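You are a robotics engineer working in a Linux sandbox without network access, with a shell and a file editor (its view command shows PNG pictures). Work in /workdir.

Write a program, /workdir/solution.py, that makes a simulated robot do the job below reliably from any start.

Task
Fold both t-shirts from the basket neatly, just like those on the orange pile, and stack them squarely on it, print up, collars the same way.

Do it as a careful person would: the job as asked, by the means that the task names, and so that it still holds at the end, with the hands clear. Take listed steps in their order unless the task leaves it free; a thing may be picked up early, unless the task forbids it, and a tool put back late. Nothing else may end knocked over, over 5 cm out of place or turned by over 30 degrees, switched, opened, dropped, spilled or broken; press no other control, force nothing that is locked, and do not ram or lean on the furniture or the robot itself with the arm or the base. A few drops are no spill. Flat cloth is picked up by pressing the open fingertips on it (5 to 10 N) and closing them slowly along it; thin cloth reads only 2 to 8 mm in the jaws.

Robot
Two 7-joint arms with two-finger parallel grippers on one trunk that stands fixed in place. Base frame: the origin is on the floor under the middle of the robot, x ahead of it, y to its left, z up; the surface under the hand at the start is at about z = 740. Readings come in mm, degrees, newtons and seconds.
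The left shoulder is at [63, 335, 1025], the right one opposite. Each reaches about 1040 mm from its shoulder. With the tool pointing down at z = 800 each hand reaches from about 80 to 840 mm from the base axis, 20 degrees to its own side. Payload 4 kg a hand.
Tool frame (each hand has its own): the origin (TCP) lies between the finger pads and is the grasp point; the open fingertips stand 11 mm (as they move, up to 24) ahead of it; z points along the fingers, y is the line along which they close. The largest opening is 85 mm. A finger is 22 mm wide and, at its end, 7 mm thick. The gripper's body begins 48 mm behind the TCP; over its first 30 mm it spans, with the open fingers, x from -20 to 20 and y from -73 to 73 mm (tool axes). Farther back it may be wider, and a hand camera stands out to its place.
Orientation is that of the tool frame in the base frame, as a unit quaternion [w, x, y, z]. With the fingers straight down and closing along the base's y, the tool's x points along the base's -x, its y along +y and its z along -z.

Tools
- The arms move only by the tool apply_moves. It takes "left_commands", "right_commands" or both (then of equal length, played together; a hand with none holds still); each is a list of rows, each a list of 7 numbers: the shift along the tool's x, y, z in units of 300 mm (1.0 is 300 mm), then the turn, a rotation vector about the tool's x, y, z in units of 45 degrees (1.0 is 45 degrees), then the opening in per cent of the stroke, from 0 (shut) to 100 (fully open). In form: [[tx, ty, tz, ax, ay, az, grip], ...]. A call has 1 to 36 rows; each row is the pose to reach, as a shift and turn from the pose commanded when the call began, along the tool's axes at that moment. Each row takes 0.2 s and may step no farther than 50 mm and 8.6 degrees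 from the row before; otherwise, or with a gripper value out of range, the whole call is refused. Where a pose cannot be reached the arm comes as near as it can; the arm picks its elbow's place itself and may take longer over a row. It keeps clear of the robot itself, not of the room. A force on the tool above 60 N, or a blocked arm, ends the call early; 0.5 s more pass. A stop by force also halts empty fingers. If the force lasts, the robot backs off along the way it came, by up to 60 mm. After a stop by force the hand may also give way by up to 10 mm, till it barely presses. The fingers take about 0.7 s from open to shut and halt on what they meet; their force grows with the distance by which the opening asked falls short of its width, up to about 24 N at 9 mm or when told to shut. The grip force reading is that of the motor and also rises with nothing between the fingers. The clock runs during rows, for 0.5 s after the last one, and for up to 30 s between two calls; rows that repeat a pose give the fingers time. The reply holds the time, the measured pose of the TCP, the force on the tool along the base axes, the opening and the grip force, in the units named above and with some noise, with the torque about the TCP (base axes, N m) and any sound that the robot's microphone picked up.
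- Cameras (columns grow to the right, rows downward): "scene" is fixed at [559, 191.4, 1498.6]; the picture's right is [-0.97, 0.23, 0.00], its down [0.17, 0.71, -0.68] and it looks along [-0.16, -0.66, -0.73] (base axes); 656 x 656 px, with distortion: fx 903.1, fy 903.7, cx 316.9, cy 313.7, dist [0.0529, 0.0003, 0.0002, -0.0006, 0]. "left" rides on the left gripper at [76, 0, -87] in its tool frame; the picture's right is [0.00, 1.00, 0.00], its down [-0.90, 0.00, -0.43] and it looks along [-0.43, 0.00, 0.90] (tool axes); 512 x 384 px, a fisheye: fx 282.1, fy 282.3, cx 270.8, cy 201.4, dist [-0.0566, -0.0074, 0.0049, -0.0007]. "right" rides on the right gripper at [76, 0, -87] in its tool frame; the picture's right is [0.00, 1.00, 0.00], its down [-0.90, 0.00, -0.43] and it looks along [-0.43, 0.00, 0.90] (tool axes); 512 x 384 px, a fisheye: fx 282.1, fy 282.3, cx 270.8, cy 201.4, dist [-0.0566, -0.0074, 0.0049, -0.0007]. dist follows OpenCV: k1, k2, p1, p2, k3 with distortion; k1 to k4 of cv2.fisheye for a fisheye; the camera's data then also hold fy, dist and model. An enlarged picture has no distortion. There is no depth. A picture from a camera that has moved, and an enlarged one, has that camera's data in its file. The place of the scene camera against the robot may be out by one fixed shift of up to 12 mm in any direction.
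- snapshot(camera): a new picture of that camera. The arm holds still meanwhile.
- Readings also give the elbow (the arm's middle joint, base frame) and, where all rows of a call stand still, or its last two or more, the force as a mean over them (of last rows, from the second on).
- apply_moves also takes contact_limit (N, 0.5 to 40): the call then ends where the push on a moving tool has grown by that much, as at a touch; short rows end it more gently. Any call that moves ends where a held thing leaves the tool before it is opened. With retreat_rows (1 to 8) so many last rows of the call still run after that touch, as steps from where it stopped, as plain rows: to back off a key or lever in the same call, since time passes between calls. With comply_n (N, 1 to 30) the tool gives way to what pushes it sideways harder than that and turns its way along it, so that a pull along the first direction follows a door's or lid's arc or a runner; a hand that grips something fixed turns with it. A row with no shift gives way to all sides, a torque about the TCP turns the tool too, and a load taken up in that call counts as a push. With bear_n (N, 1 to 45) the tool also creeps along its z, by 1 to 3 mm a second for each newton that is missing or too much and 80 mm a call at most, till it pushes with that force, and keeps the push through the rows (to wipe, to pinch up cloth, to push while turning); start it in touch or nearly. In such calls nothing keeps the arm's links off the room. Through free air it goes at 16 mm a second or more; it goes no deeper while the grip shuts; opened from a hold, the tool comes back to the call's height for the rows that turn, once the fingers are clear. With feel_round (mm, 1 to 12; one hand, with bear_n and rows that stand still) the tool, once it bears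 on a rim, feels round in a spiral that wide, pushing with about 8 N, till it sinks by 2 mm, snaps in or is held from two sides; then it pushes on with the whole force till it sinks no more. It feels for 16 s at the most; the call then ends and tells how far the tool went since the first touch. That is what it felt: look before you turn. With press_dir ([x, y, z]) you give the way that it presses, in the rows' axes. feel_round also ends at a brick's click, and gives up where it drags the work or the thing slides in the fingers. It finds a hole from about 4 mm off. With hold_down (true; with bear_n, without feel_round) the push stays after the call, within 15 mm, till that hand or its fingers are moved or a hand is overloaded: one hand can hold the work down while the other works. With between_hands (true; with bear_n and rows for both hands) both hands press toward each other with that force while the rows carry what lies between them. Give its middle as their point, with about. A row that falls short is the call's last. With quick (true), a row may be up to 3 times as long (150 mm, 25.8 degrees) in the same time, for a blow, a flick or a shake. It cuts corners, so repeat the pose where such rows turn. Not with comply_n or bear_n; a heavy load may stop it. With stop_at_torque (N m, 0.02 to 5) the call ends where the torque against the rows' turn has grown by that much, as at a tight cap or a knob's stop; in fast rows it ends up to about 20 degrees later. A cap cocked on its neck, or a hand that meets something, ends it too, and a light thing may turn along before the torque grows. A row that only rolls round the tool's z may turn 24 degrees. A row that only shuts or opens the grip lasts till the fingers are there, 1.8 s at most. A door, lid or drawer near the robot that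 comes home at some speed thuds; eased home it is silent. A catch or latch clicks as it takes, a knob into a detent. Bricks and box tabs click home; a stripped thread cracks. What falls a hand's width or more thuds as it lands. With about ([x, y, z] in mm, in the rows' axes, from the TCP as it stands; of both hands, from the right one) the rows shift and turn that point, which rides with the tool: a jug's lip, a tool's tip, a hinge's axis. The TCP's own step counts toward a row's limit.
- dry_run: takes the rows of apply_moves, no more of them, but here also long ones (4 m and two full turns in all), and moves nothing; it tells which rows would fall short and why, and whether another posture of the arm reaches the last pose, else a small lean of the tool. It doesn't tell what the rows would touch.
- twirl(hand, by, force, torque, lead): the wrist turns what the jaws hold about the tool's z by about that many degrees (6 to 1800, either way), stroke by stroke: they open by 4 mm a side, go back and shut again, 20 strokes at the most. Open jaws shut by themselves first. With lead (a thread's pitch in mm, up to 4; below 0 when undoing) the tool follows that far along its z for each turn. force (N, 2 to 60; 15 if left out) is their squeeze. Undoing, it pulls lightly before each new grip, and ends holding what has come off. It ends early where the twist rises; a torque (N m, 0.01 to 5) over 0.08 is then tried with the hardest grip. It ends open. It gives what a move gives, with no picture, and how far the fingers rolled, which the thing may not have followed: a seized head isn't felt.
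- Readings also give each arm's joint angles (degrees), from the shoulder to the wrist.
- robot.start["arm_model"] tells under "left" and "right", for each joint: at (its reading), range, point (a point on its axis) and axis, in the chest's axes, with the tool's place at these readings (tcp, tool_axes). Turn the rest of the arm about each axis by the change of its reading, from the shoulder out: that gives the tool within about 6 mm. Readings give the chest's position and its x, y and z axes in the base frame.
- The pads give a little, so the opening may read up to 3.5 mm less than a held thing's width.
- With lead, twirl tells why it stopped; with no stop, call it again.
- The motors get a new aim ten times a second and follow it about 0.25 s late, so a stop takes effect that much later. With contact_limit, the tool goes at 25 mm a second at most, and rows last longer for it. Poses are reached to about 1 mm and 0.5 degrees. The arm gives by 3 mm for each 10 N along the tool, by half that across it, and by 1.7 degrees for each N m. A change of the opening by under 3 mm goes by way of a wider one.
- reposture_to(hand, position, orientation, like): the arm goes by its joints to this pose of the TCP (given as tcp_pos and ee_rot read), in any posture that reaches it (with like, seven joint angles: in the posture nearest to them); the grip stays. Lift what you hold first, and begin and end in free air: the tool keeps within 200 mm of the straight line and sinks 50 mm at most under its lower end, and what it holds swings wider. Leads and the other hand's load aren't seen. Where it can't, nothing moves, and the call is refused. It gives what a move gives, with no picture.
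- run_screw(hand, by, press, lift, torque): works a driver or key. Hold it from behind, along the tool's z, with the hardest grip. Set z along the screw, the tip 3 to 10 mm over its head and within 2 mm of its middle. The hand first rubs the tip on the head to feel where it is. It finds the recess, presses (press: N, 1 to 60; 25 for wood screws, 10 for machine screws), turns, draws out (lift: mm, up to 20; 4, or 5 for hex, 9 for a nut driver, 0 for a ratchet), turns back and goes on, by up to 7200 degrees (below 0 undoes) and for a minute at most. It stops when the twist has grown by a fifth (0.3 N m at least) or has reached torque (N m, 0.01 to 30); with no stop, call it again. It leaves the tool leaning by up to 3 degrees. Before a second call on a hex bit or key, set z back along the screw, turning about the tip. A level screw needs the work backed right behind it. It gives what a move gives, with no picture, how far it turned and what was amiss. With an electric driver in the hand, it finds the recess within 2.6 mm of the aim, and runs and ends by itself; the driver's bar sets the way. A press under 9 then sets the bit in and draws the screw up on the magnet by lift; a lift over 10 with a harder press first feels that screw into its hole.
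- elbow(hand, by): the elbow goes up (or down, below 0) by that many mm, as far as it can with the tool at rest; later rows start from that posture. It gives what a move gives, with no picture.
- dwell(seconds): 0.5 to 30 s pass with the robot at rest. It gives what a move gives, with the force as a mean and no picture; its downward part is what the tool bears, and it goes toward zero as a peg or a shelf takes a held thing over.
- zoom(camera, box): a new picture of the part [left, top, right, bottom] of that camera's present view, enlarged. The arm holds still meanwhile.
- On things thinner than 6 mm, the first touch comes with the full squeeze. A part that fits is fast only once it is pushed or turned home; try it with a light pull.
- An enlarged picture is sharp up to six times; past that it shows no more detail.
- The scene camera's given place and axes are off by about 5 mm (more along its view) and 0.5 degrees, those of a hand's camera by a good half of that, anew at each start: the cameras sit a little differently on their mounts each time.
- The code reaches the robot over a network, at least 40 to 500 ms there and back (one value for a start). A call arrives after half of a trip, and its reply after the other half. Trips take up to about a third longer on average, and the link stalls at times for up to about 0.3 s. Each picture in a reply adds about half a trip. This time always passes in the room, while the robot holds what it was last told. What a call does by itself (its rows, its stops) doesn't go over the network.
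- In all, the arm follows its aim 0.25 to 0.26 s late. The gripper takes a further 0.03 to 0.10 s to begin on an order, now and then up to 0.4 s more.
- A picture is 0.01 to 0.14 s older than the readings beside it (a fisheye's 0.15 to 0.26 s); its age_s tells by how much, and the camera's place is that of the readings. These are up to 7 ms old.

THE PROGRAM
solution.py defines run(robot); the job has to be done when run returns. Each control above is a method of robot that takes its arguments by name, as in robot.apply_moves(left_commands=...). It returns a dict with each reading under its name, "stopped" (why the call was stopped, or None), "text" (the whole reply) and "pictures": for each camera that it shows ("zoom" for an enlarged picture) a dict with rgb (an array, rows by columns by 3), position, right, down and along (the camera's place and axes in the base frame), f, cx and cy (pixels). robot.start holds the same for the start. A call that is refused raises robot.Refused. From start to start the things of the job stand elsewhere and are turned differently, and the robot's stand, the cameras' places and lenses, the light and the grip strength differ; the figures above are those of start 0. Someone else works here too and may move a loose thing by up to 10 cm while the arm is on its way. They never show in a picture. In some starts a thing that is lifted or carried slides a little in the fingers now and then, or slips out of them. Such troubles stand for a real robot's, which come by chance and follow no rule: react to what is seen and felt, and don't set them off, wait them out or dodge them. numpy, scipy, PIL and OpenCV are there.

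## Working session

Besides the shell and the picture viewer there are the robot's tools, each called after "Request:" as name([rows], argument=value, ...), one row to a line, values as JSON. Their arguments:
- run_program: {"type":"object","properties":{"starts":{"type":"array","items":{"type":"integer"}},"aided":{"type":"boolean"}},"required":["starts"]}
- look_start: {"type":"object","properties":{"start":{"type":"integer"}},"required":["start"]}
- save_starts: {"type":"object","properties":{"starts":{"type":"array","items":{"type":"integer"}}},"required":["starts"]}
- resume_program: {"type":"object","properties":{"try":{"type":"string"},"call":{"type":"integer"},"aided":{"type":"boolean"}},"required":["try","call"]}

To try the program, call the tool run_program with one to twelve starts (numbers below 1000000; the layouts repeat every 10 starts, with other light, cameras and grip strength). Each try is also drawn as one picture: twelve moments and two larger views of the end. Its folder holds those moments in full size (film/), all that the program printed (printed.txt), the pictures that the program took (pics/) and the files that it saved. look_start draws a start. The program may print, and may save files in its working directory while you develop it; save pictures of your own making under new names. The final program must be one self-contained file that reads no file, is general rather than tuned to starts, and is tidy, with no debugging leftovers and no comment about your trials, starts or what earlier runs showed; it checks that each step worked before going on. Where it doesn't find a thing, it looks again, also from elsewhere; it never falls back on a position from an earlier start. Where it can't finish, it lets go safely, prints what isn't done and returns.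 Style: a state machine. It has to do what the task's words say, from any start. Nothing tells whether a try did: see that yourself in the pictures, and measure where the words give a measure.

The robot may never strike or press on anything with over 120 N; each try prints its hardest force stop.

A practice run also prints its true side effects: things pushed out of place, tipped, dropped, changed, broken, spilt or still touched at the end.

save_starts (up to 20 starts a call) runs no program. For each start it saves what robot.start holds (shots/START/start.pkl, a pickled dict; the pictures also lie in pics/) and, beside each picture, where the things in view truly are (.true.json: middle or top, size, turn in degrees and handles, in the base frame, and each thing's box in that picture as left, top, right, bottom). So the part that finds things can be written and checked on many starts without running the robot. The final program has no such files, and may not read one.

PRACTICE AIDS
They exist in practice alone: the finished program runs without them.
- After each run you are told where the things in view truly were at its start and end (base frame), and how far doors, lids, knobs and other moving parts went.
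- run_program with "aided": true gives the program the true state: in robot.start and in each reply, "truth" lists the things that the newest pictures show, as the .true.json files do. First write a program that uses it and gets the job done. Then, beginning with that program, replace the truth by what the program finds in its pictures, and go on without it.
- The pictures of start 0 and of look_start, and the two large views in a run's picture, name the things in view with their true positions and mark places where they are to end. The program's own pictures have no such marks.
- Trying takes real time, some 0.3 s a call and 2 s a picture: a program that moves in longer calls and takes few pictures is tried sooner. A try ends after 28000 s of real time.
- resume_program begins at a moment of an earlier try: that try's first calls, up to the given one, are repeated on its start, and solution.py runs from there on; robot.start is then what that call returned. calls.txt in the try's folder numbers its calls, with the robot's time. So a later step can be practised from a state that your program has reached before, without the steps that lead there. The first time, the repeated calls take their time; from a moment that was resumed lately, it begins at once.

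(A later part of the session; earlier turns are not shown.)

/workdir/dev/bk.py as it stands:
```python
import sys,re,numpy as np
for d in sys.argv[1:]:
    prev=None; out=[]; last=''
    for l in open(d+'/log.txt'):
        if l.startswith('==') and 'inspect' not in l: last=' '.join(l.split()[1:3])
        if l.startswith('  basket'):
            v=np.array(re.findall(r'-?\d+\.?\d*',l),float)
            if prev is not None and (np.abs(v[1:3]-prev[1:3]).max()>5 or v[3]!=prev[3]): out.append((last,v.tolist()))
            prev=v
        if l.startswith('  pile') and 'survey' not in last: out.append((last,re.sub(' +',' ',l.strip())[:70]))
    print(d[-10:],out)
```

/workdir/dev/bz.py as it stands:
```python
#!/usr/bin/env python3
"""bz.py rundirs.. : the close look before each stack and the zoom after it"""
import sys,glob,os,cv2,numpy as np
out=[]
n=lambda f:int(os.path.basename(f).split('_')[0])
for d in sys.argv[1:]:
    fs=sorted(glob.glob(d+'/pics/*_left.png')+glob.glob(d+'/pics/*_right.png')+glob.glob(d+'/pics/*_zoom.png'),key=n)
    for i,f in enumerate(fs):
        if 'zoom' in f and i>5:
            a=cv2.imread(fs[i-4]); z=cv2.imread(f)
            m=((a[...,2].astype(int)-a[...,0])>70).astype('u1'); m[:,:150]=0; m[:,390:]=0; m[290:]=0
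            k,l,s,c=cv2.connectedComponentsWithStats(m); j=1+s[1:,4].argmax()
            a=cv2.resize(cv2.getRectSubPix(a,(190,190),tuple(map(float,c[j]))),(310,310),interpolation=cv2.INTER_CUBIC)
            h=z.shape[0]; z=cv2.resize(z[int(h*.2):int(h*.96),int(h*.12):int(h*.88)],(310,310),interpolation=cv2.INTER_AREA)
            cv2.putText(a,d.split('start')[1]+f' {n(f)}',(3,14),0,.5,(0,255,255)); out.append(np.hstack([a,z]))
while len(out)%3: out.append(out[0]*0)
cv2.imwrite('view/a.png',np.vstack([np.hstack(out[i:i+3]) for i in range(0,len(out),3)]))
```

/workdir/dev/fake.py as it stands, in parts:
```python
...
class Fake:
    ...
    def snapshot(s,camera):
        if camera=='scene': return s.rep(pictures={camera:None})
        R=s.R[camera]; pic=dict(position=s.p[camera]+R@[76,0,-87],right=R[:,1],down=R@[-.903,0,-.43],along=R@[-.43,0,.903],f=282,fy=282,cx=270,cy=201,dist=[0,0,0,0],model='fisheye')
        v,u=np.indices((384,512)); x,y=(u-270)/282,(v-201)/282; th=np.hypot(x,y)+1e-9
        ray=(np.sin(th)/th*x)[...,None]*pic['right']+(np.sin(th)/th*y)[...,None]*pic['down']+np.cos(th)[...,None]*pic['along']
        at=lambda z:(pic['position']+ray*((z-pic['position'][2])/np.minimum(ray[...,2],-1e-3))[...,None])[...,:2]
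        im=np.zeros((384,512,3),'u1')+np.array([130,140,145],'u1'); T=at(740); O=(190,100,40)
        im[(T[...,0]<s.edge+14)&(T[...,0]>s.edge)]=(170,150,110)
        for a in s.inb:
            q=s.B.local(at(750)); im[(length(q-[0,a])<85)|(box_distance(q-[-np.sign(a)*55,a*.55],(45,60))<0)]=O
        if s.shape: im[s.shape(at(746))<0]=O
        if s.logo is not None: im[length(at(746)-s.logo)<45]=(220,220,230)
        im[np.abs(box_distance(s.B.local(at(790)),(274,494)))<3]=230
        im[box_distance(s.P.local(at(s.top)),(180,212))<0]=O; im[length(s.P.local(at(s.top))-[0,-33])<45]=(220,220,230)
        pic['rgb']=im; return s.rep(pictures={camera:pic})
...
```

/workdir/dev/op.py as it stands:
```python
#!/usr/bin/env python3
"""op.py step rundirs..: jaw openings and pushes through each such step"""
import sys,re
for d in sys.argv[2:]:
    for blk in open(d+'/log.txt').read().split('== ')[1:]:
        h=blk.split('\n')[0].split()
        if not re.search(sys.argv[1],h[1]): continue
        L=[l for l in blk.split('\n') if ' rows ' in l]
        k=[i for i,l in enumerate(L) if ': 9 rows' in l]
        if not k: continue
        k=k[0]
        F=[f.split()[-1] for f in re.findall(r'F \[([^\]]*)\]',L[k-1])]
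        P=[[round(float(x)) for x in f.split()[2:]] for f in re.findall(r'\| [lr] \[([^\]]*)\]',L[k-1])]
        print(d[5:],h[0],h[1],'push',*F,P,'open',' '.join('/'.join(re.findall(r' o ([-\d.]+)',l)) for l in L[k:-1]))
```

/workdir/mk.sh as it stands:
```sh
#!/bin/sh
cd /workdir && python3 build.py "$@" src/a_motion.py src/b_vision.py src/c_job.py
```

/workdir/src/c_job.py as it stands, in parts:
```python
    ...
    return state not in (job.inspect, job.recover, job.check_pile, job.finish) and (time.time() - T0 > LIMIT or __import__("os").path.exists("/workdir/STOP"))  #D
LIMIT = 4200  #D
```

```bash
cd /workdir; sed -i 's/LIMIT = 4200/LIMIT = 4500/' src/c_job.py; sed -i "s/im\[length(s.P.local(at(s.top))-\[0,-33\])<45\]=(220,220,230)/im[length(s.P.local(at(s.top))-[0,-33])<45]=(220,220,230); im[length(s.P.local(at(s.top))-[0,-33])<15]=(60,150,230)/; s/im\[length(at(746)-s.logo)<45\]=(220,220,230)/im[length(at(746)-s.logo)<45]=(220,220,230); im[length(at(746)-s.logo)<15]=(60,150,230)/" dev/fake.py; ./mk.sh; export OMP_NUM_THREADS=1; (python3 dev/fake.py 022 122 222 322 422 > /tmp/f1 2>&1 &  python3 dev/fake.py 522 622 722 822 922 > /tmp/f2 2>&1; wait); cat /tmp/f1 /tmp/f2 | sed 's/first second in_half stack check_pile/../g' | paste - - | cut -c1-250; for f in /tmp/fake?22/log.txt; do grep " plan " $f | awk '{printf "%s ",$2}'; echo; done
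```

```text
022 survey fetch spreadH (spreadS^) turn_asideS^ spreadH^ .. fetch stretch spreadS .. finish t=634 real=70	   wall gap 176 ups 0
122 survey fetch spreadH (spreadS^) turn_asideS^ spreadH^ .. fetch stretch spreadS .. finish t=632 real=86	   wall gap 158 ups 0
222 survey fetch spreadH (spreadS^) turn_asideS^ spreadH^ .. fetch stretch spreadS .. finish t=625 real=97	   wall gap 126 ups 0
322 survey fetch spreadH (spreadS^) turn_asideS^ spreadH^ .. fetch stretch spreadS .. finish t=623 real=73	   wall gap 159 ups 0
422 survey fetch spreadH (spreadS^) turn_asideS^ spreadH^ .. fetch stretch spreadS .. finish t=631 real=79	   wall gap 142 ups 0
522 survey fetch stretch spreadS^ (spreadH^) (spreadS^) turn_asideS^ spreadH^ .. fetch stretch spreadS .. finish t=680 real=85	   wall gap 177 ups 0
622 survey fetch spreadH (spreadS^) turn_asideS^ spreadH^ .. fetch stretch spreadS .. finish t=628 real=82	   wall gap 160 ups 0
722 survey fetch spreadH (spreadS^) turn_asideS^ spreadH^ .. fetch stretch spreadS .. finish t=629 real=79	   wall gap 135 ups 0
822 survey fetch spreadH (spreadS^) turn_asideS^ spreadH^ .. fetch stretch spreadS .. finish t=632 real=71	   wall gap 158 ups 0
922 survey fetch spreadH (spreadS^) turn_asideS^ spreadH^ .. fetch stretch spreadS .. finish t=621 real=84	   wall gap 127 ups 0
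0.1 0.1 0.0 0.0 0.0 0.1 0.2 0.2 0.0 0.0 0.1 0.1 0.1 0.2 0.2 
0.1 0.3 0.0 0.0 3.3 0.1 0.1 0.3 0.2 0.0 0.1 0.0 3.4 0.3 0.1 0.3 0.2 
0.1 0.3 0.0 0.0 1.9 1.9 1.9 0.0 0.9 0.5 0.2 0.1 0.2 0.3 2.2 2.1 2.0 0.2 0.9 0.5 0.3 
0.1 0.1 0.0 0.1 0.9 3.4 3.2 3.2 0.2 0.2 0.2 0.0 0.1 0.8 0.9 3.4 3.2 3.2 0.2 0.7 0.2 
0.1 0.3 0.0 0.0 0.1 0.1 0.4 0.3 0.0 0.1 0.0 0.4 0.1 0.4 0.4 
0.1 0.0 0.1 0.0 0.0 6.9 0.0 0.1 0.4 0.2 0.0 0.0 0.0 7.0 0.1 0.1 0.4 0.2 
0.1 0.2 0.0 0.0 0.0 0.1 0.3 0.2 0.0 0.1 0.0 0.3 0.1 0.3 0.2 
0.1 0.1 0.0 0.0 0.4 0.1 0.2 0.2 0.1 0.1 0.4 0.4 0.1 0.6 0.2 
0.1 0.4 0.0 0.0 0.1 0.1 0.4 0.2 0.1 0.1 0.0 0.9 0.1 0.4 0.3 
0.1 0.3 0.0 0.0 1.2 1.2 1.2 0.3 0.1 0.2 0.2 0.1 0.2 0.0 1.3 1.2 1.2 0.4 0.1 0.2 0.2 
```

```bash
cd /workdir; grep -h -A2 "fold_first" /tmp/fake222/log.txt runs/022_start42/log.txt runs/022_start43/log.txt /tmp/fake522/log.txt | grep plan | sed 's/{[^}]*} {/{/; s/  */ /g' | cut -c1-150
```

```text
 plan 1.9 1.4 {'left': (([435., 192.]), 134, ([404., 2., -0.])), 'right': (([735., 262.]), 124, ([394., 28., 25.]))}
 plan 1.9 1.4 {'left': (([435., 184.]), 159, ([429., -1., -6.])), 'right': (([735., 262.]), 124, ([394., 28., 24.]))}
 plan 2.2 1.7 {'left': (([433., 192.]), 124, ([394., 5., 3.])), 'right': (([735., 262.]), 124, ([394., 27., 26.]))}
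 plan 2.1 1.6 {'left': (([437., 186.]), 159, ([429., 1., -1.])), 'right': (([735., 262.]), 124, ([394., 26., 26.]))}
 plan 0.5 0.1 {'left': (([441., 188.]), 161, ([431., -1., -4.])), 'right': (([747., 244.]), 125, ([395., 29., 22.]))}
 plan 0.5 0.1 {'left': (([434., 185.]), 168, ([438., -0., -6.])), 'right': (([742., 245.]), 123, ([393., 29., 21.]))}
 plan 1.1 0.2 {'left': (([608., 141.]), 138, ([408., 0., 0.])), 'right': (([890., 42.]), 107, ([377., 38., 13.]))}
 plan 1.1 0.2 {'left': (([581., 132.]), 103, ([373., 0., -0.])), 'right': (([890., 42.]), 107, ([377., 38., 13.]))}
 plan 1.0 0.1 {'left': (([577., 141.]), 99, ([369., 0., 0.])), 'right': (([882., 50.]), 109, ([379., 37., 13.]))}
 plan 6.9 6.9 {'left': (([324., 66.]), 139, ([409., 0., -0.])), 'right': (([625., 97.]), 119, ([389., 2., 1.]))}
 plan 0.0 0.0 {'left': (([325., 58.]), 164, ([434., -0., -1.])), 'right': (([625., 97.]), 119, ([389., 2., 1.]))}
 plan 7.0 7.0 {'left': (([324., 66.]), 139, ([409., 2., 1.])), 'right': (([625., 97.]), 119, ([389., 2., 1.]))}
 plan 0.1 0.1 {'left': (([325., 58.]), 164, ([434., 0., 1.])), 'right': (([625., 97.]), 119, ([389., 2., 1.]))}
```

Request:
run_program(starts=[50,51,52,53,57,59], aided=true)

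```text
start 50: the program ran to its end; ended at 865 s after 353 calls; force stops 0; side effects: none; picture: runs/023_start50/film.png
truly, at the start (base frame, mm): orange t-shirt middle [575.0, -460.0, 770.0], its own corners (two of the hem, then the upper outer ends) [[557.0, -453.0, 745.0], [591.0, -511.0, 745.0], [612.0, -548.0, 749.0], [510.0, -387.0, 745.0]], the middle of its top edge [574.0, -575.0, 745.0], 24% lying open; orange t-shirt middle [336.0, -465.0, 766.0], its own corners (two of the hem, then the upper outer ends) [[388.0, -459.0, 749.0], [368.0, -467.0, 746.0], [299.0, -407.0, 745.0], [420.0, -545.0, 745.0]], the middle of its top edge [287.0, -509.0, 746.0], 22% lying open; shirt basket middle [460.0, -475.0, 765.0], turned -91.0 degrees; folded orange t-shirt middle [386.0, 256.0, 771.0], turned -66.0 degrees; folded orange t-shirt middle [393.0, 263.0, 750.0], turned -68.0 degrees
truly, at the end (base frame, mm): orange t-shirt middle [378.0, 259.0, 822.0], its own corners (two of the hem, then the upper outer ends) [[447.0, 319.0, 814.0], [481.0, 276.0, 818.0], [359.0, 235.0, 834.0], [348.0, 300.0, 815.0]], the middle of its top edge [470.0, 279.0, 839.0], 23% lying open; orange t-shirt middle [379.0, 264.0, 793.0], its own corners (two of the hem, then the upper outer ends) [[459.0, 321.0, 793.0], [482.0, 264.0, 798.0], [366.0, 308.0, 790.0], [374.0, 242.0, 802.0]], the middle of its top edge [483.0, 283.0, 790.0], 25% lying open; shirt basket middle [460.0, -475.0, 765.0], turned -91.0 degrees; folded orange t-shirt middle [386.0, 256.0, 771.0], turned -66.0 degrees; folded orange t-shirt middle [393.0, 263.0, 750.0], turned -68.0 degrees
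survey fetch stretch spreadH^ !a hand has no cloth recover draw_out spreadS first second in_half stack check_pile fetch stretch spreadS spreadH first second in_half stack check_pile finish t=864 real=3760

start 51: the program ran to its end; ended at 830 s after 321 calls; force stops 0; side effects: none; picture: runs/023_start51/film.png
truly, at the start (base frame, mm): orange t-shirt middle [719.0, -410.0, 770.0], its own corners (two of the hem, then the upper outer ends) [[702.0, -402.0, 745.0], [736.0, -460.0, 745.0], [757.0, -497.0, 749.0], [654.0, -336.0, 745.0]], the middle of its top edge [719.0, -525.0, 745.0], 24% lying open; orange t-shirt middle [480.0, -415.0, 766.0], its own corners (two of the hem, then the upper outer ends) [[532.0, -409.0, 749.0], [513.0, -417.0, 746.0], [443.0, -357.0, 745.0], [564.0, -494.0, 745.0]], the middle of its top edge [432.0, -459.0, 746.0], 23% lying open; shirt basket middle [605.0, -424.0, 765.0], turned -91.0 degrees
truly, at the end (base frame, mm): orange t-shirt middle [512.0, 282.0, 820.0], its own corners (two of the hem, then the upper outer ends) [[582.0, 350.0, 812.0], [622.0, 302.0, 823.0], [500.0, 249.0, 820.0], [430.0, 301.0, 824.0]], the middle of its top edge [616.0, 314.0, 818.0], 24% lying open; orange t-shirt middle [521.0, 281.0, 793.0], its own corners (two of the hem, then the upper outer ends) [[575.0, 365.0, 790.0], [607.0, 292.0, 800.0], [503.0, 259.0, 789.0], [528.0, 284.0, 786.0]], the middle of its top edge [633.0, 291.0, 786.0], 29% lying open; folded orange t-shirt middle [521.0, 285.0, 771.0], turned -68.0 degrees; folded orange t-shirt middle [529.0, 293.0, 750.0], turned -71.0 degrees; shirt basket middle [605.0, -424.0, 765.0], turned -91.0 degrees
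survey fetch spreadS^ spreadH first second in_half !a move fell short recover stack check_pile fetch stretch spreadS spreadH first second in_half stack check_pile finish t=830 real=3717

start 52: the program ran to its end; ended at 1098 s after 418 calls; force stops 0; side effects: none; picture: runs/023_start52/film.png
truly, at the start (base frame, mm): orange t-shirt middle [732.0, -304.0, 770.0], its own corners (two of the hem, then the upper outer ends) [[715.0, -297.0, 745.0], [750.0, -355.0, 745.0], [772.0, -391.0, 749.0], [665.0, -232.0, 745.0]], the middle of its top edge [734.0, -419.0, 745.0], 24% lying open; orange t-shirt middle [493.0, -315.0, 766.0], its own corners (two of the hem, then the upper outer ends) [[545.0, -308.0, 749.0], [526.0, -316.0, 746.0], [455.0, -258.0, 745.0], [579.0, -392.0, 745.0]], the middle of its top edge [446.0, -360.0, 746.0], 23% lying open
truly, at the end (base frame, mm): orange t-shirt middle [675.0, 173.0, 747.0], its own corners (two of the hem, then the upper outer ends) [[428.0, 132.0, 742.0], [609.0, 117.0, 746.0], [831.0, 367.0, 753.0], [672.0, -38.0, 749.0]], the middle of its top edge [838.0, 141.0, 742.0], 62% lying open; orange t-shirt middle [495.0, 352.0, 803.0], its own corners (two of the hem, then the upper outer ends) [[580.0, 396.0, 794.0], [454.0, 422.0, 761.0], [466.0, 344.0, 800.0], [506.0, 357.0, 816.0]], the middle of its top edge [598.0, 379.0, 783.0], 24% lying open; folded orange t-shirt middle [520.0, 342.0, 771.0], turned -69.0 degrees; folded orange t-shirt middle [528.0, 350.0, 750.0], turned -71.0 degrees
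survey fetch spreadS^ spreadH first second in_half stack check_pile fetch stretch spreadS spreadH first second in_half !a move fell short recover !a move fell short recover stack draw_out stretch draw_out draw_out (spreadS) turn_asideS stretch spreadS t=1098 real=4618
Not done: 1 of 2 shirts are not folded and stacked.

start 53: the program ran to its end; ended at 1190 s after 398 calls; force stops 0; side effects: none; picture: runs/023_start53/film.png
truly, at the start (base frame, mm): orange t-shirt middle [633.0, -411.0, 770.0], its own corners (two of the hem, then the upper outer ends) [[616.0, -403.0, 745.0], [650.0, -461.0, 745.0], [672.0, -498.0, 749.0], [568.0, -337.0, 745.0]], the middle of its top edge [634.0, -526.0, 745.0], 24% lying open; orange t-shirt middle [394.0, -418.0, 766.0], its own corners (two of the hem, then the upper outer ends) [[446.0, -411.0, 749.0], [427.0, -419.0, 746.0], [357.0, -360.0, 745.0], [479.0, -496.0, 745.0]], the middle of its top edge [346.0, -462.0, 746.0], 22% lying open; folded orange t-shirt middle [423.0, 188.0, 771.0], turned -93.0 degrees; shirt basket middle [519.0, -426.0, 765.0], turned -90.0 degrees; folded orange t-shirt middle [433.0, 189.0, 750.0], turned -95.0 degrees
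truly, at the end (base frame, mm): orange t-shirt middle [634.0, -411.0, 770.0], its own corners (two of the hem, then the upper outer ends) [[616.0, -403.0, 745.0], [650.0, -461.0, 745.0], [672.0, -498.0, 749.0], [568.0, -337.0, 745.0]], the middle of its top edge [634.0, -526.0, 745.0], 24% lying open; orange t-shirt middle [405.0, -57.0, 760.0], its own corners (two of the hem, then the upper outer ends) [[546.0, 52.0, 742.0], [538.0, -57.0, 750.0], [408.0, -112.0, 768.0], [457.0, 51.0, 746.0]], the middle of its top edge [419.0, -103.0, 777.0], 28% lying open; folded orange t-shirt middle [423.0, 188.0, 771.0], turned -93.0 degrees; folded orange t-shirt middle [433.0, 189.0, 750.0], turned -95.0 degrees
survey fetch spreadS^ spreadH first second in_half !a hand has no cloth recover in_half !a hand has no cloth recover in_half (stack) draw_out spreadS (stretch) draw_out !a move fell short recover stretch spreadS spreadH first second in_half !a hand has no cloth recover in_half stack check_pile take_off stack t=1189 real=4590
Not done: 2 of 2 shirts are not folded and stacked.

start 57: the program ran to its end; ended at 1012 s after 371 calls; force stops 0; side effects: none; picture: runs/023_start57/film.png
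truly, at the start (base frame, mm): orange t-shirt middle [576.0, -352.0, 770.0], its own corners (two of the hem, then the upper outer ends) [[558.0, -345.0, 745.0], [593.0, -403.0, 745.0], [615.0, -439.0, 749.0], [510.0, -279.0, 745.0]], the middle of its top edge [577.0, -467.0, 745.0], 24% lying open; orange t-shirt middle [337.0, -360.0, 766.0], its own corners (two of the hem, then the upper outer ends) [[389.0, -354.0, 749.0], [370.0, -362.0, 746.0], [300.0, -303.0, 745.0], [422.0, -439.0, 745.0]], the middle of its top edge [289.0, -405.0, 746.0], 23% lying open; shirt basket middle [462.0, -368.0, 765.0], turned -90.0 degrees; folded orange t-shirt middle [354.0, 250.0, 771.0], turned -84.0 degrees; folded orange t-shirt middle [366.0, 259.0, 750.0], turned -87.0 degrees
truly, at the end (base frame, mm): orange t-shirt middle [345.0, 260.0, 820.0], its own corners (two of the hem, then the upper outer ends) [[444.0, 309.0, 813.0], [454.0, 212.0, 811.0], [296.0, 248.0, 811.0], [341.0, 229.0, 829.0]], the middle of its top edge [455.0, 236.0, 816.0], 26% lying open; orange t-shirt middle [344.0, 256.0, 794.0], its own corners (two of the hem, then the upper outer ends) [[435.0, 299.0, 795.0], [447.0, 230.0, 791.0], [312.0, 244.0, 789.0], [337.0, 264.0, 786.0]], the middle of its top edge [439.0, 260.0, 798.0], 25% lying open; shirt basket middle [462.0, -368.0, 765.0], turned -90.0 degrees; folded orange t-shirt middle [354.0, 250.0, 771.0], turned -84.0 degrees; folded orange t-shirt middle [366.0, 259.0, 750.0], turned -87.0 degrees
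survey fetch spreadS^ spreadH first second in_half stack check_pile fetch stretch spreadS spreadH !a hand has no cloth recover spreadH first second in_half !a hand has no cloth recover in_half !a hand has no cloth recover in_half stack check_pile finish t=1012 real=4026

start 59: the program ran to its end; ended at 1053 s after 420 calls; force stops 0; side effects: none; picture: runs/023_start59/film.png
truly, at the start (base frame, mm): orange t-shirt middle [728.0, -306.0, 770.0], its own corners (two of the hem, then the upper outer ends) [[711.0, -299.0, 745.0], [746.0, -357.0, 745.0], [767.0, -393.0, 749.0], [662.0, -234.0, 745.0]], the middle of its top edge [730.0, -421.0, 745.0], 24% lying open; orange t-shirt middle [489.0, -316.0, 766.0], its own corners (two of the hem, then the upper outer ends) [[541.0, -309.0, 749.0], [522.0, -317.0, 746.0], [452.0, -259.0, 745.0], [575.0, -394.0, 745.0]], the middle of its top edge [442.0, -361.0, 746.0], 23% lying open; shirt basket middle [614.0, -323.0, 765.0], turned -90.0 degrees
truly, at the end (base frame, mm): orange t-shirt middle [662.0, 198.0, 747.0], its own corners (two of the hem, then the upper outer ends) [[648.0, 2.0, 751.0], [393.0, 139.0, 749.0], [648.0, 85.0, 746.0], [885.0, 221.0, 754.0]], the middle of its top edge [797.0, 287.0, 742.0], 57% lying open; orange t-shirt middle [557.0, 382.0, 797.0], its own corners (two of the hem, then the upper outer ends) [[635.0, 435.0, 789.0], [641.0, 400.0, 800.0], [558.0, 358.0, 790.0], [544.0, 372.0, 798.0]], the middle of its top edge [656.0, 389.0, 802.0], 25% lying open; folded orange t-shirt middle [564.0, 380.0, 771.0], turned -74.0 degrees; folded orange t-shirt middle [574.0, 392.0, 750.0], turned -76.0 degrees
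survey fetch stretch (spreadH^) turn_asideH^ spreadH stretch spreadS^ spreadH first second in_half stack stack stack check_pile fetch stretch (spreadS) turn_asideS spreadH^ stretch draw_out stretch spreadH t=1053 real=4593
Not done: 1 of 2 shirts are not folded and stacked.
```

```bash
cd /workdir; for s in 50 51 52 53 57; do f=runs/023_start$s/log.txt; for n in $(grep -n "SETBACK" $f | cut -d: -f1); do echo "--- $s $n $(head -$n $f | grep '^==' | tail -1)"; sed -n "$((n-2)),$((n-1))p" $f | sed -E 's/ err \[[^]]*\]//g; s/([0-9]{2,})\.[0-9]*/\1/g; s/ +/ /g; s/\[ /[/g; s/out of reach, approached as far as the arm can//' | cut -c1-330; done; done; echo; grep -h "elbow up" runs/023*/log.txt | wc -l; python3 dev/bk.py runs/023*
```

```text
--- 50 69 == 6 spread t=139 real=636
 159: 2 rows 1.1s/6 | l [417 -239 743 -24 9.6 -6.4] o 33 F [-0.3 2.2 8.1] E [244 25 1252] d0 | r [693 -132 744 63 7.6 13] o 33 F [0. 1.7 6.2] E [408 -272 1256] d2
 161: 9 rows 2.4s/22 | l [423 -223 749 -24 9.5 -6.7] o 0.0 F [0.2 1.8 0.1] E [246 37 1263] d1 | r [677 -124 750 63 7.4 13] o 3.2 F [0.3 -0.3 0. ] E [396 -271 1270] d-1
--- 51 128 == 12 fold_in_half t=286 real=1290
 glance 0.97 [5.4 0.2] -0.94
 318: 6 rows 3.1s/46 | l [527 14 863 291 -10 -29 ] o 2.3 F [0.3 -0.8 -0.5] E [469 374 933] d-5 | r [596 -87 855 291 -16 20] o 2.0 F [0.3 0.3 1.4] E [404 -273 1262] d-31 left hand : row 1 (row 1: joint 7 at its end (1 is at the shoulder); short by 24 mm and 1.0 degrees)
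--- 52 309 == 29 fold_in_half t=724 real=3173
 glance 0.85 [22 -12] 3.72
 753: 7 rows 2.1s/16 | l [514 105 864 291 -11 -26] o 2.2 F [-0.1 -0.5 -0.8] E [458 424 919] d-18 | r [575 -3.3 860 291 -15 19] o 2.6 F [0.4 0.1 -0.1] E [389 -231 1264] d-42 left hand : row 1 (row 1: joint 6, 7 at its end (1 is at the shoulder); short by 16 mm and 1.0 degrees)
--- 52 313 == 30 recover t=754 real=3354
 754: 6 rows 1.1s/14 | l [517 106 863 292 -10 -26] o 2.2 F [0. -0.7 0.3] E [457 427 922] d15 | r [603 -8. 860 291 -13 21] o 2.6 F [-0.2 1.5 -0.3] E [399 -233 1252] d15 left hand : row 1 (row 1: joint 6, 7 at its end (1 is at the shoulder); short by 21 mm and 5.0 degrees)
 756: 8 rows 2.3s/29 | l [519 106 863 292 -10 -26] o 16 F [0.4 0. -0.1] E [458 425 922] d8 | r [611 -4.3 859 291 -13 21] o 16 F [-1. -0.6 0.6] E [405 -230 1249] d11 left hand : row 2 (row 2: joint 6, 7 at its end (1 is at the shoulder); short by 6.0 mm and 0.0 degrees)
--- 53 126 == 12 fold_in_half t=299 real=1281
 318: 3 rows 1.5s/30 | l [490 55 743 435 -2.5 -7.9] o 38 F [-0.3 0.7 5.8] E [333 198 1318] d-1 | r [459 -59 746 255 7. 25 ] o 37 F [0.2 0. 8.1] E [349 -310 1333] d1
 321: 9 rows 2.7s/66 | l [507 51 750 435 -2.9 -7.7] o 0.0 F [-0.1 0.9 0. ] E [340 197 1311] d-1 | r [473 -66 753 255 6.6 24] o 2.0 F [0. -0.1 -0.6] E [336 -294 1339] d2
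--- 53 149 == 15 fold_in_half t=355 real=1543
 378: 2 rows 1.3s/16 | l [491 47 742 435 -2.9 -11] o 47 F [0.2 -0.8 5.4] E [338 208 1317] d1 | r [468 -60 744 255 6.9 24] o 47 F [1. 1.4 8. ] E [348 -299 1331] d0
 381: 9 rows 2.7s/38 | l [513 42 747 435 -3.4 -11] o 0.0 F [-0.3 -1.3 -0.1] E [346 204 1309] d-1 | r [489 -68 753 255 6.5 24 ] o 2.1 F [0.2 -0.4 1. ] E [339 -289 1336] d1
--- 53 244 == 26 draw_out t=587 real=2447
 616: 35 rows 8.1s/55 | r [634 -30 1022 280 30 4.4] o 3.2 F [-0.7 -0.7 -0.2] E [199 -202 1400] d1
 619: 10 rows 3.0s/23 | r [318 -88 765 280 26 -6.4] o 3.2 F [-0.3 -0.6 0.1] E [28 -54 1338] d-9 right hand : row 10 (row 10: the arm would meet the robot's body; short by 21 mm and 2.0 degrees)
--- 53 381 == 39 fold_in_half t=927 real=3715
 972: 3 rows 1.5s/12 | l [488 67 744 436 -2. -1.1] o 38 F [-0.2 0.5 6.8] E [322 180 1318] d0 | r [454 -48 747 256 8.3 31] o 38 F [0.3 -0.2 7.7] E [352 -305 1327] d1
 974: 9 rows 2.7s/23 | l [505 65 750 436 -2.4 -1. ] o 0.0 F [0.9 -0.6 0.2] E [330 182 1311] d2 | r [471 -52 754 256 7.8 30] o 2.2 F [0. -0.3 -1.2] E [351 -309 1330] d2
--- 57 238 == 23 spread t=561 real=2557
 582: 2 rows 1.2s/7 | l [864 98 745 331 21 -11] o 32 F [-1. 0.1 6.3] E [454 244 1148] d-0 | r [810 -179 743 38 10 7.5] o 32 F [-0.4 -0.6 5. ] E [453 -283 1155] d-4
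 585: 9 rows 2.6s/26 | l [854 84 749 331 21 -11] o 0.1 F [-0.2 -0.4 0.1] E [448 235 1154] d-1 | r [799 -166 749 38 10 7.4] o 3.5 F [0.1 -0.1 -0.5] E [448 -271 1176] d1
--- 57 320 == 32 fold_in_half t=764 real=3198
 783: 3 rows 1.3s/16 | l [439 124 742 438 -1.1 -4.1] o 38 F [-0.3 0.9 7. ] E [302 219 1349] d-1 | r [413 3.1 746 258 6.3 27] o 38 F [-0.6 -0.2 6.9] E [372 -319 1304] d2
 785: 9 rows 2.7s/42 | l [455 123 750 438 -1.6 -4.2] o 1.7 F [-0.2 0.1 0.7] E [310 225 1346] d5 | r [429 -2.5 753 258 5.9 27] o 0.0 F [0.7 0.4 0.4] E [348 -287 1332] d1
--- 57 341 == 35 fold_in_half t=817 real=3372
 836: 3 rows 1.4s/15 | l [442 121 741 438 -0.7 -4.6] o 46 F [-0.1 0.9 5.8] E [310 223 1347] d2 | r [414 7.3 746 258 6.9 30] o 46 F [1.3 0.3 7.5] E [325 -226 1336] d-2
 839: 9 rows 3.1s/32 | l [463 115 750 438 -1.2 -4.5] o 2.3 F [-0.9 0.2 0.4] E [310 220 1344] d-2 | r [433 1.2 753 257 6.4 30] o 0.0 F [-0.1 0.4 -1. ] E [334 -253 1335] d0

0
23_start50 []
23_start51 []
23_start52 [('2 fetch', [3.02, 622.0, -318.0, 0.0]), ('4 spread', [2.71, 625.1, -315.0, 2.0]), ('17 fetch', [3.0, 622.0, -320.0, 0.0]), ('19 stretch', [2.76, 623.2, -317.0, 2.0]), ('21 spread', [2.81, 624.0, -318.0, 0.0]), ('23 spread', [2.81, 625.2, -317.0, 2.0]), ('34 draw_out', [2.84, 624.0, -316.0, 0.0]), ('36 stretch', [2.84, 625.2, -317.0, 2.0]), ('45 stretch', [2.93, 626.0, -318.0, 0.0])]
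23_start53 []
23_start57 []
23_start59 [('0 survey', [2.63, 618.0, -316.0, 0.0]), ('2 fetch', [3.2, 616.0, -322.0, 0.0])]
```

```bash
cd /workdir; python3 dev/op.py 'stack|half' runs/023_start5* | cut -c5-150;  python3 dev/op.py 'half' runs/022_start4* | cut -c5-150; python3 dev/tr.py runs/023_start5* | grep PILE | cut -c5-170; python3 dev/bz.py runs/023_start5*
```

```text
start50 17 fold_in_half push 6.4 7.2 [[744, 454, 1, -16], [745, 274, 0, 16]] open 2.7/3.1 2.7/3.1 2.7/3.1
start50 19 stack push 8.7 9.9 [[746, 95, 2, -21], [747, 275, -2, 21]] open 7.8/5.9 7.8/5.3 7.8/5.3 7.8/5.3
start50 34 fold_in_half push 6. 8.1 [[743, 450, 0, -13], [746, 270, -5, 19]] open 3.4/2.5 3.3/2.5 3.3/2.5
start50 36 stack push 8.7 10.6 [[746, 90, 0, -21], [747, 270, 0, 21]] open 8.2/6.0 7.6/6.0 7.6/5.9 7.1/5.9
start51 12 fold_in_half push 7.1 7.4 [[748, 291, 12, -32], [745, 291, -6, 17]] open 2.3/2.0 2.3/2.0
start51 15 stack push 7.7 9.2 [[744, 107, 6, -20], [746, 288, -6, 20]] open 4.3/6.4 4.3/6.4 4.3/6.4 4.1/6.4
start51 30 fold_in_half push 7.2 6.6 [[746, 288, 7, -20], [746, 288, -8, 25]] open 2.0/2.8 2.0/2.8 2.0/2.8
start51 32 stack push 11.2 8.2 [[746, 106, 6, -20], [745, 286, -6, 20]] open 4.6/6.1 4.6/6.1 4.6/6.1 4.7/6.1
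start52 12 fold_in_half push 8.5 6.3 [[745, 470, 8, -20], [744, 291, -5, 15]] open 1.9/3.6 1.9/3.2 1.9/3.6
start52 14 stack push 8.3 9.5 [[744, 108, 6, -18], [745, 272, -1, 22]] open 6.6/4.1 6.5/4.1 6.5/4.1 6.5/4.1
start52 29 fold_in_half push 6.7 7.4 [[747, 292, 10, -30], [745, 292, -6, 16]] open 2.6/2.6 2.0/2.6
start53 12 fold_in_half push 5.8 8.1 [[744, 435, -2, -8], [746, 255, 7, 25]] open 
start53 15 fold_in_half push 5.4 8. [[742, 435, -3, -12], [744, 255, 7, 24]] open 
start53 18 fold_in_half push 6.4 6. [[742, 435, -3, -15], [744, 255, 7, 23]] open 4.1/3.6 4.1/3.6 4.1/3.6
start53 39 fold_in_half push 6.8 7.7 [[744, 436, -2, -1], [747, 256, 8, 31]] open 
start53 42 fold_in_half push 6.7 7.3 [[742, 436, -2, -2], [747, 256, 9, 32]] open 4.2/3.6 4.2/3.6 4.2/3.6
start53 44 stack push 8.5 7.3 [[749, 114, 16, -30], [746, 62, 10, 18]] open 6.8/5.7 6.8/5.7 6.8/5.7 6.4/5.7
start57 12 fold_in_half push 6. 6.5 [[744, 441, -2, -13], [745, 261, 4, 20]] open 2.7/1.4 2.7/1.4 2.7/1.4
start57 14 stack push 8.3 8.9 [[748, 92, 1, -31], [747, 88, 0, 25]] open 5.3/6.0 4.7/5.2 4.7/5.2 4.7/4.7
start57 32 fold_in_half push 7. 6.9 [[743, 438, -1, -4], [747, 258, 6, 27]] open 
start57 35 fold_in_half push 5.8 7.5 [[742, 438, -1, -5], [746, 258, 7, 30]] open 
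start57 38 fold_in_half push 6.6 7. [[740, 437, 0, -4], [745, 258, 8, 33]] open 3.2/1.4 3.2/1.4 3.2/1.4
start57 40 stack push 6.8 7.9 [[745, 103, 4, -21], [745, 259, 3, 18]] open 7.0/6.6 7.0/6.6 7.0/6.6 7.0/6.3
start59 21 fold_in_half push 7.9 6.5 [[746, 464, 6, -24], [744, 464, -4, 18]] open 1.9/3.1 1.9/3.1 1.9/3.1
start59 23 stack push 9.7 10.3 [[746, 95, 1, -21], [747, 274, -2, 21]] open 4.0/3.5
start59 25 stack push 11.2 12.8 [[746, 94, 1, -20], [746, 273, -1, 21]] open 6.2/3.3
start59 27 stack push 10.7 8.8 [[746, 109, 6, -19], [747, 281, -4, 21]] open 7.0/4.3 6.4/4.3 6.4/4.3 6.4/4.3
start42 12 fold_in_half push 8. 4.5 [[748, 295, 14, -31], [743, 295, -5, 12]] open 
start42 15 fold_in_half push 5.2 6.2 [[747, 295, 14, -30], [742, 295, -5, 12]] open 4.1/3.2 4.1/3.2
start42 31 fold_in_half push 10.2 6. [[746, 290, 10, -25], [744, 290, -6, 16]] open 2.1/4.3 2.1/2.6 2.1/2.6 2.1/2.6
start43 12 fold_in_half push 6. 8.6 [[743, 437, -1, 0], [746, 257, 6, 24]] open 3.4/4.5 3.4/4.5 3.4/4.5
start43 29 fold_in_half push 5.4 6.4 [[742, 440, 0, 0], [746, 260, 6, 29]] open 1.9/4.1 1.9/4.1 1.9/4.1
start44 22 fold_in_half push 8. 5.5 [[749, 293, 8, -31], [744, 293, -6, 16]] open 2.4/1.8 2.2/1.8 2.2/1.8
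start44 41 fold_in_half push 7.1 6.4 [[746, 289, 9, -27], [743, 289, -6, 17]] open 3.4/5.3 3.4/3.4 3.4/3.4
start45 18 fold_in_half push 11.3 8.3 [[747, 287, 10, -31], [745, 288, -9, 15]] open 2.6/2.0 2.6/2.0 2.6/2.0
start45 35 fold_in_half push 5.1 8.3 [[745, 285, 6, -18], [747, 286, -13, 21]] open 2.4/2.1 2.4/2.1 2.4/2.1
start46 25 fold_in_half push 9.1 7.1 [[743, 458, 3, -14], [744, 278, -2, 14]] open 5.8/2.1 5.8/2.1 5.8/2.1
start46 42 fold_in_half push 8.2 5.4 [[744, 281, 4, -18], [747, 282, -10, 26]] open 2.2/1.6 2.2/1.6 2.2/1.6
start48 20 fold_in_half push 4.1 6.4 [[744, 287, 7, -22], [745, 287, -6, 21]] open 2.6/2.1 2.6/1.6 2.6/1.2
start48 41 fold_in_half push 5.2 7.9 [[747, 296, 16, -34], [744, 296, -6, 13]] open 1.9/1.4 1.9/1.4 1.9/1.4 1.9/1.4
start50 PILE  open 0.23 box 166 184 z 822 top 853 turn -2 mid [-6, -6] neck [13, 86, 839] hem [[-33, 81, 814], [20, 95, 818]] tips [[8, -33], [-56, -17]]
start50 PILE  open 0.25 box 174 211 z 793 top 810 turn -3 mid [-10, -3] neck [15, 100, 790] hem [[-30, 93, 793], [32, 91, 798]] tips [[-56, 3], [8, -17]]
start51 PILE  open 0.24 box 165 198 z 820 top 852 turn 0 mid [-1, -9] neck [9, 99, 818] hem [[-37, 81, 812], [22, 100, 823]] tips [[26, -33], [-49, -78]]
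start51 PILE  open 0.29 box 195 206 z 793 top 813 turn 3 mid [4, -1] neck [36, 106, 786] hem [[-54, 80, 790], [26, 82, 800]] tips [[17, -26], [4, 6]]
start52 PILE  open 0.24 box 161 199 z 803 top 843 turn 12 mid [-18, -20] neck [-7, 86, 783] hem [[-29, 75, 794], [-98, -33, 761]] tips [[-21, -50], [-19, -8]]
start53 PILE  open 0.26 box 184 217 z 799 top 844 turn -10 mid [-37, -15] neck [24, 101, 786] hem [[-26, 52, 783], [-93, 15, 776]] tips [[7, -26], [-22, -12]]
start57 PILE  open 0.26 box 179 199 z 820 top 846 turn -5 mid [-11, -8] neck [24, 99, 816] hem [[-49, 96, 813], [48, 95, 811]] tips [[-4, -58], [20, -15]]
start57 PILE  open 0.25 box 174 203 z 794 top 812 turn 1 mid [-7, -9] neck [-1, 86, 798] hem [[-40, 86, 795], [30, 90, 791]] tips [[2, -42], [-16, -15]]
start59 PILE  open 0.25 box 189 196 z 797 top 827 turn -5 mid [-4, -6] neck [17, 91, 802] hem [[-33, 83, 789], [2, 80, 800]] tips [[19, -12], [2, -21]]
```

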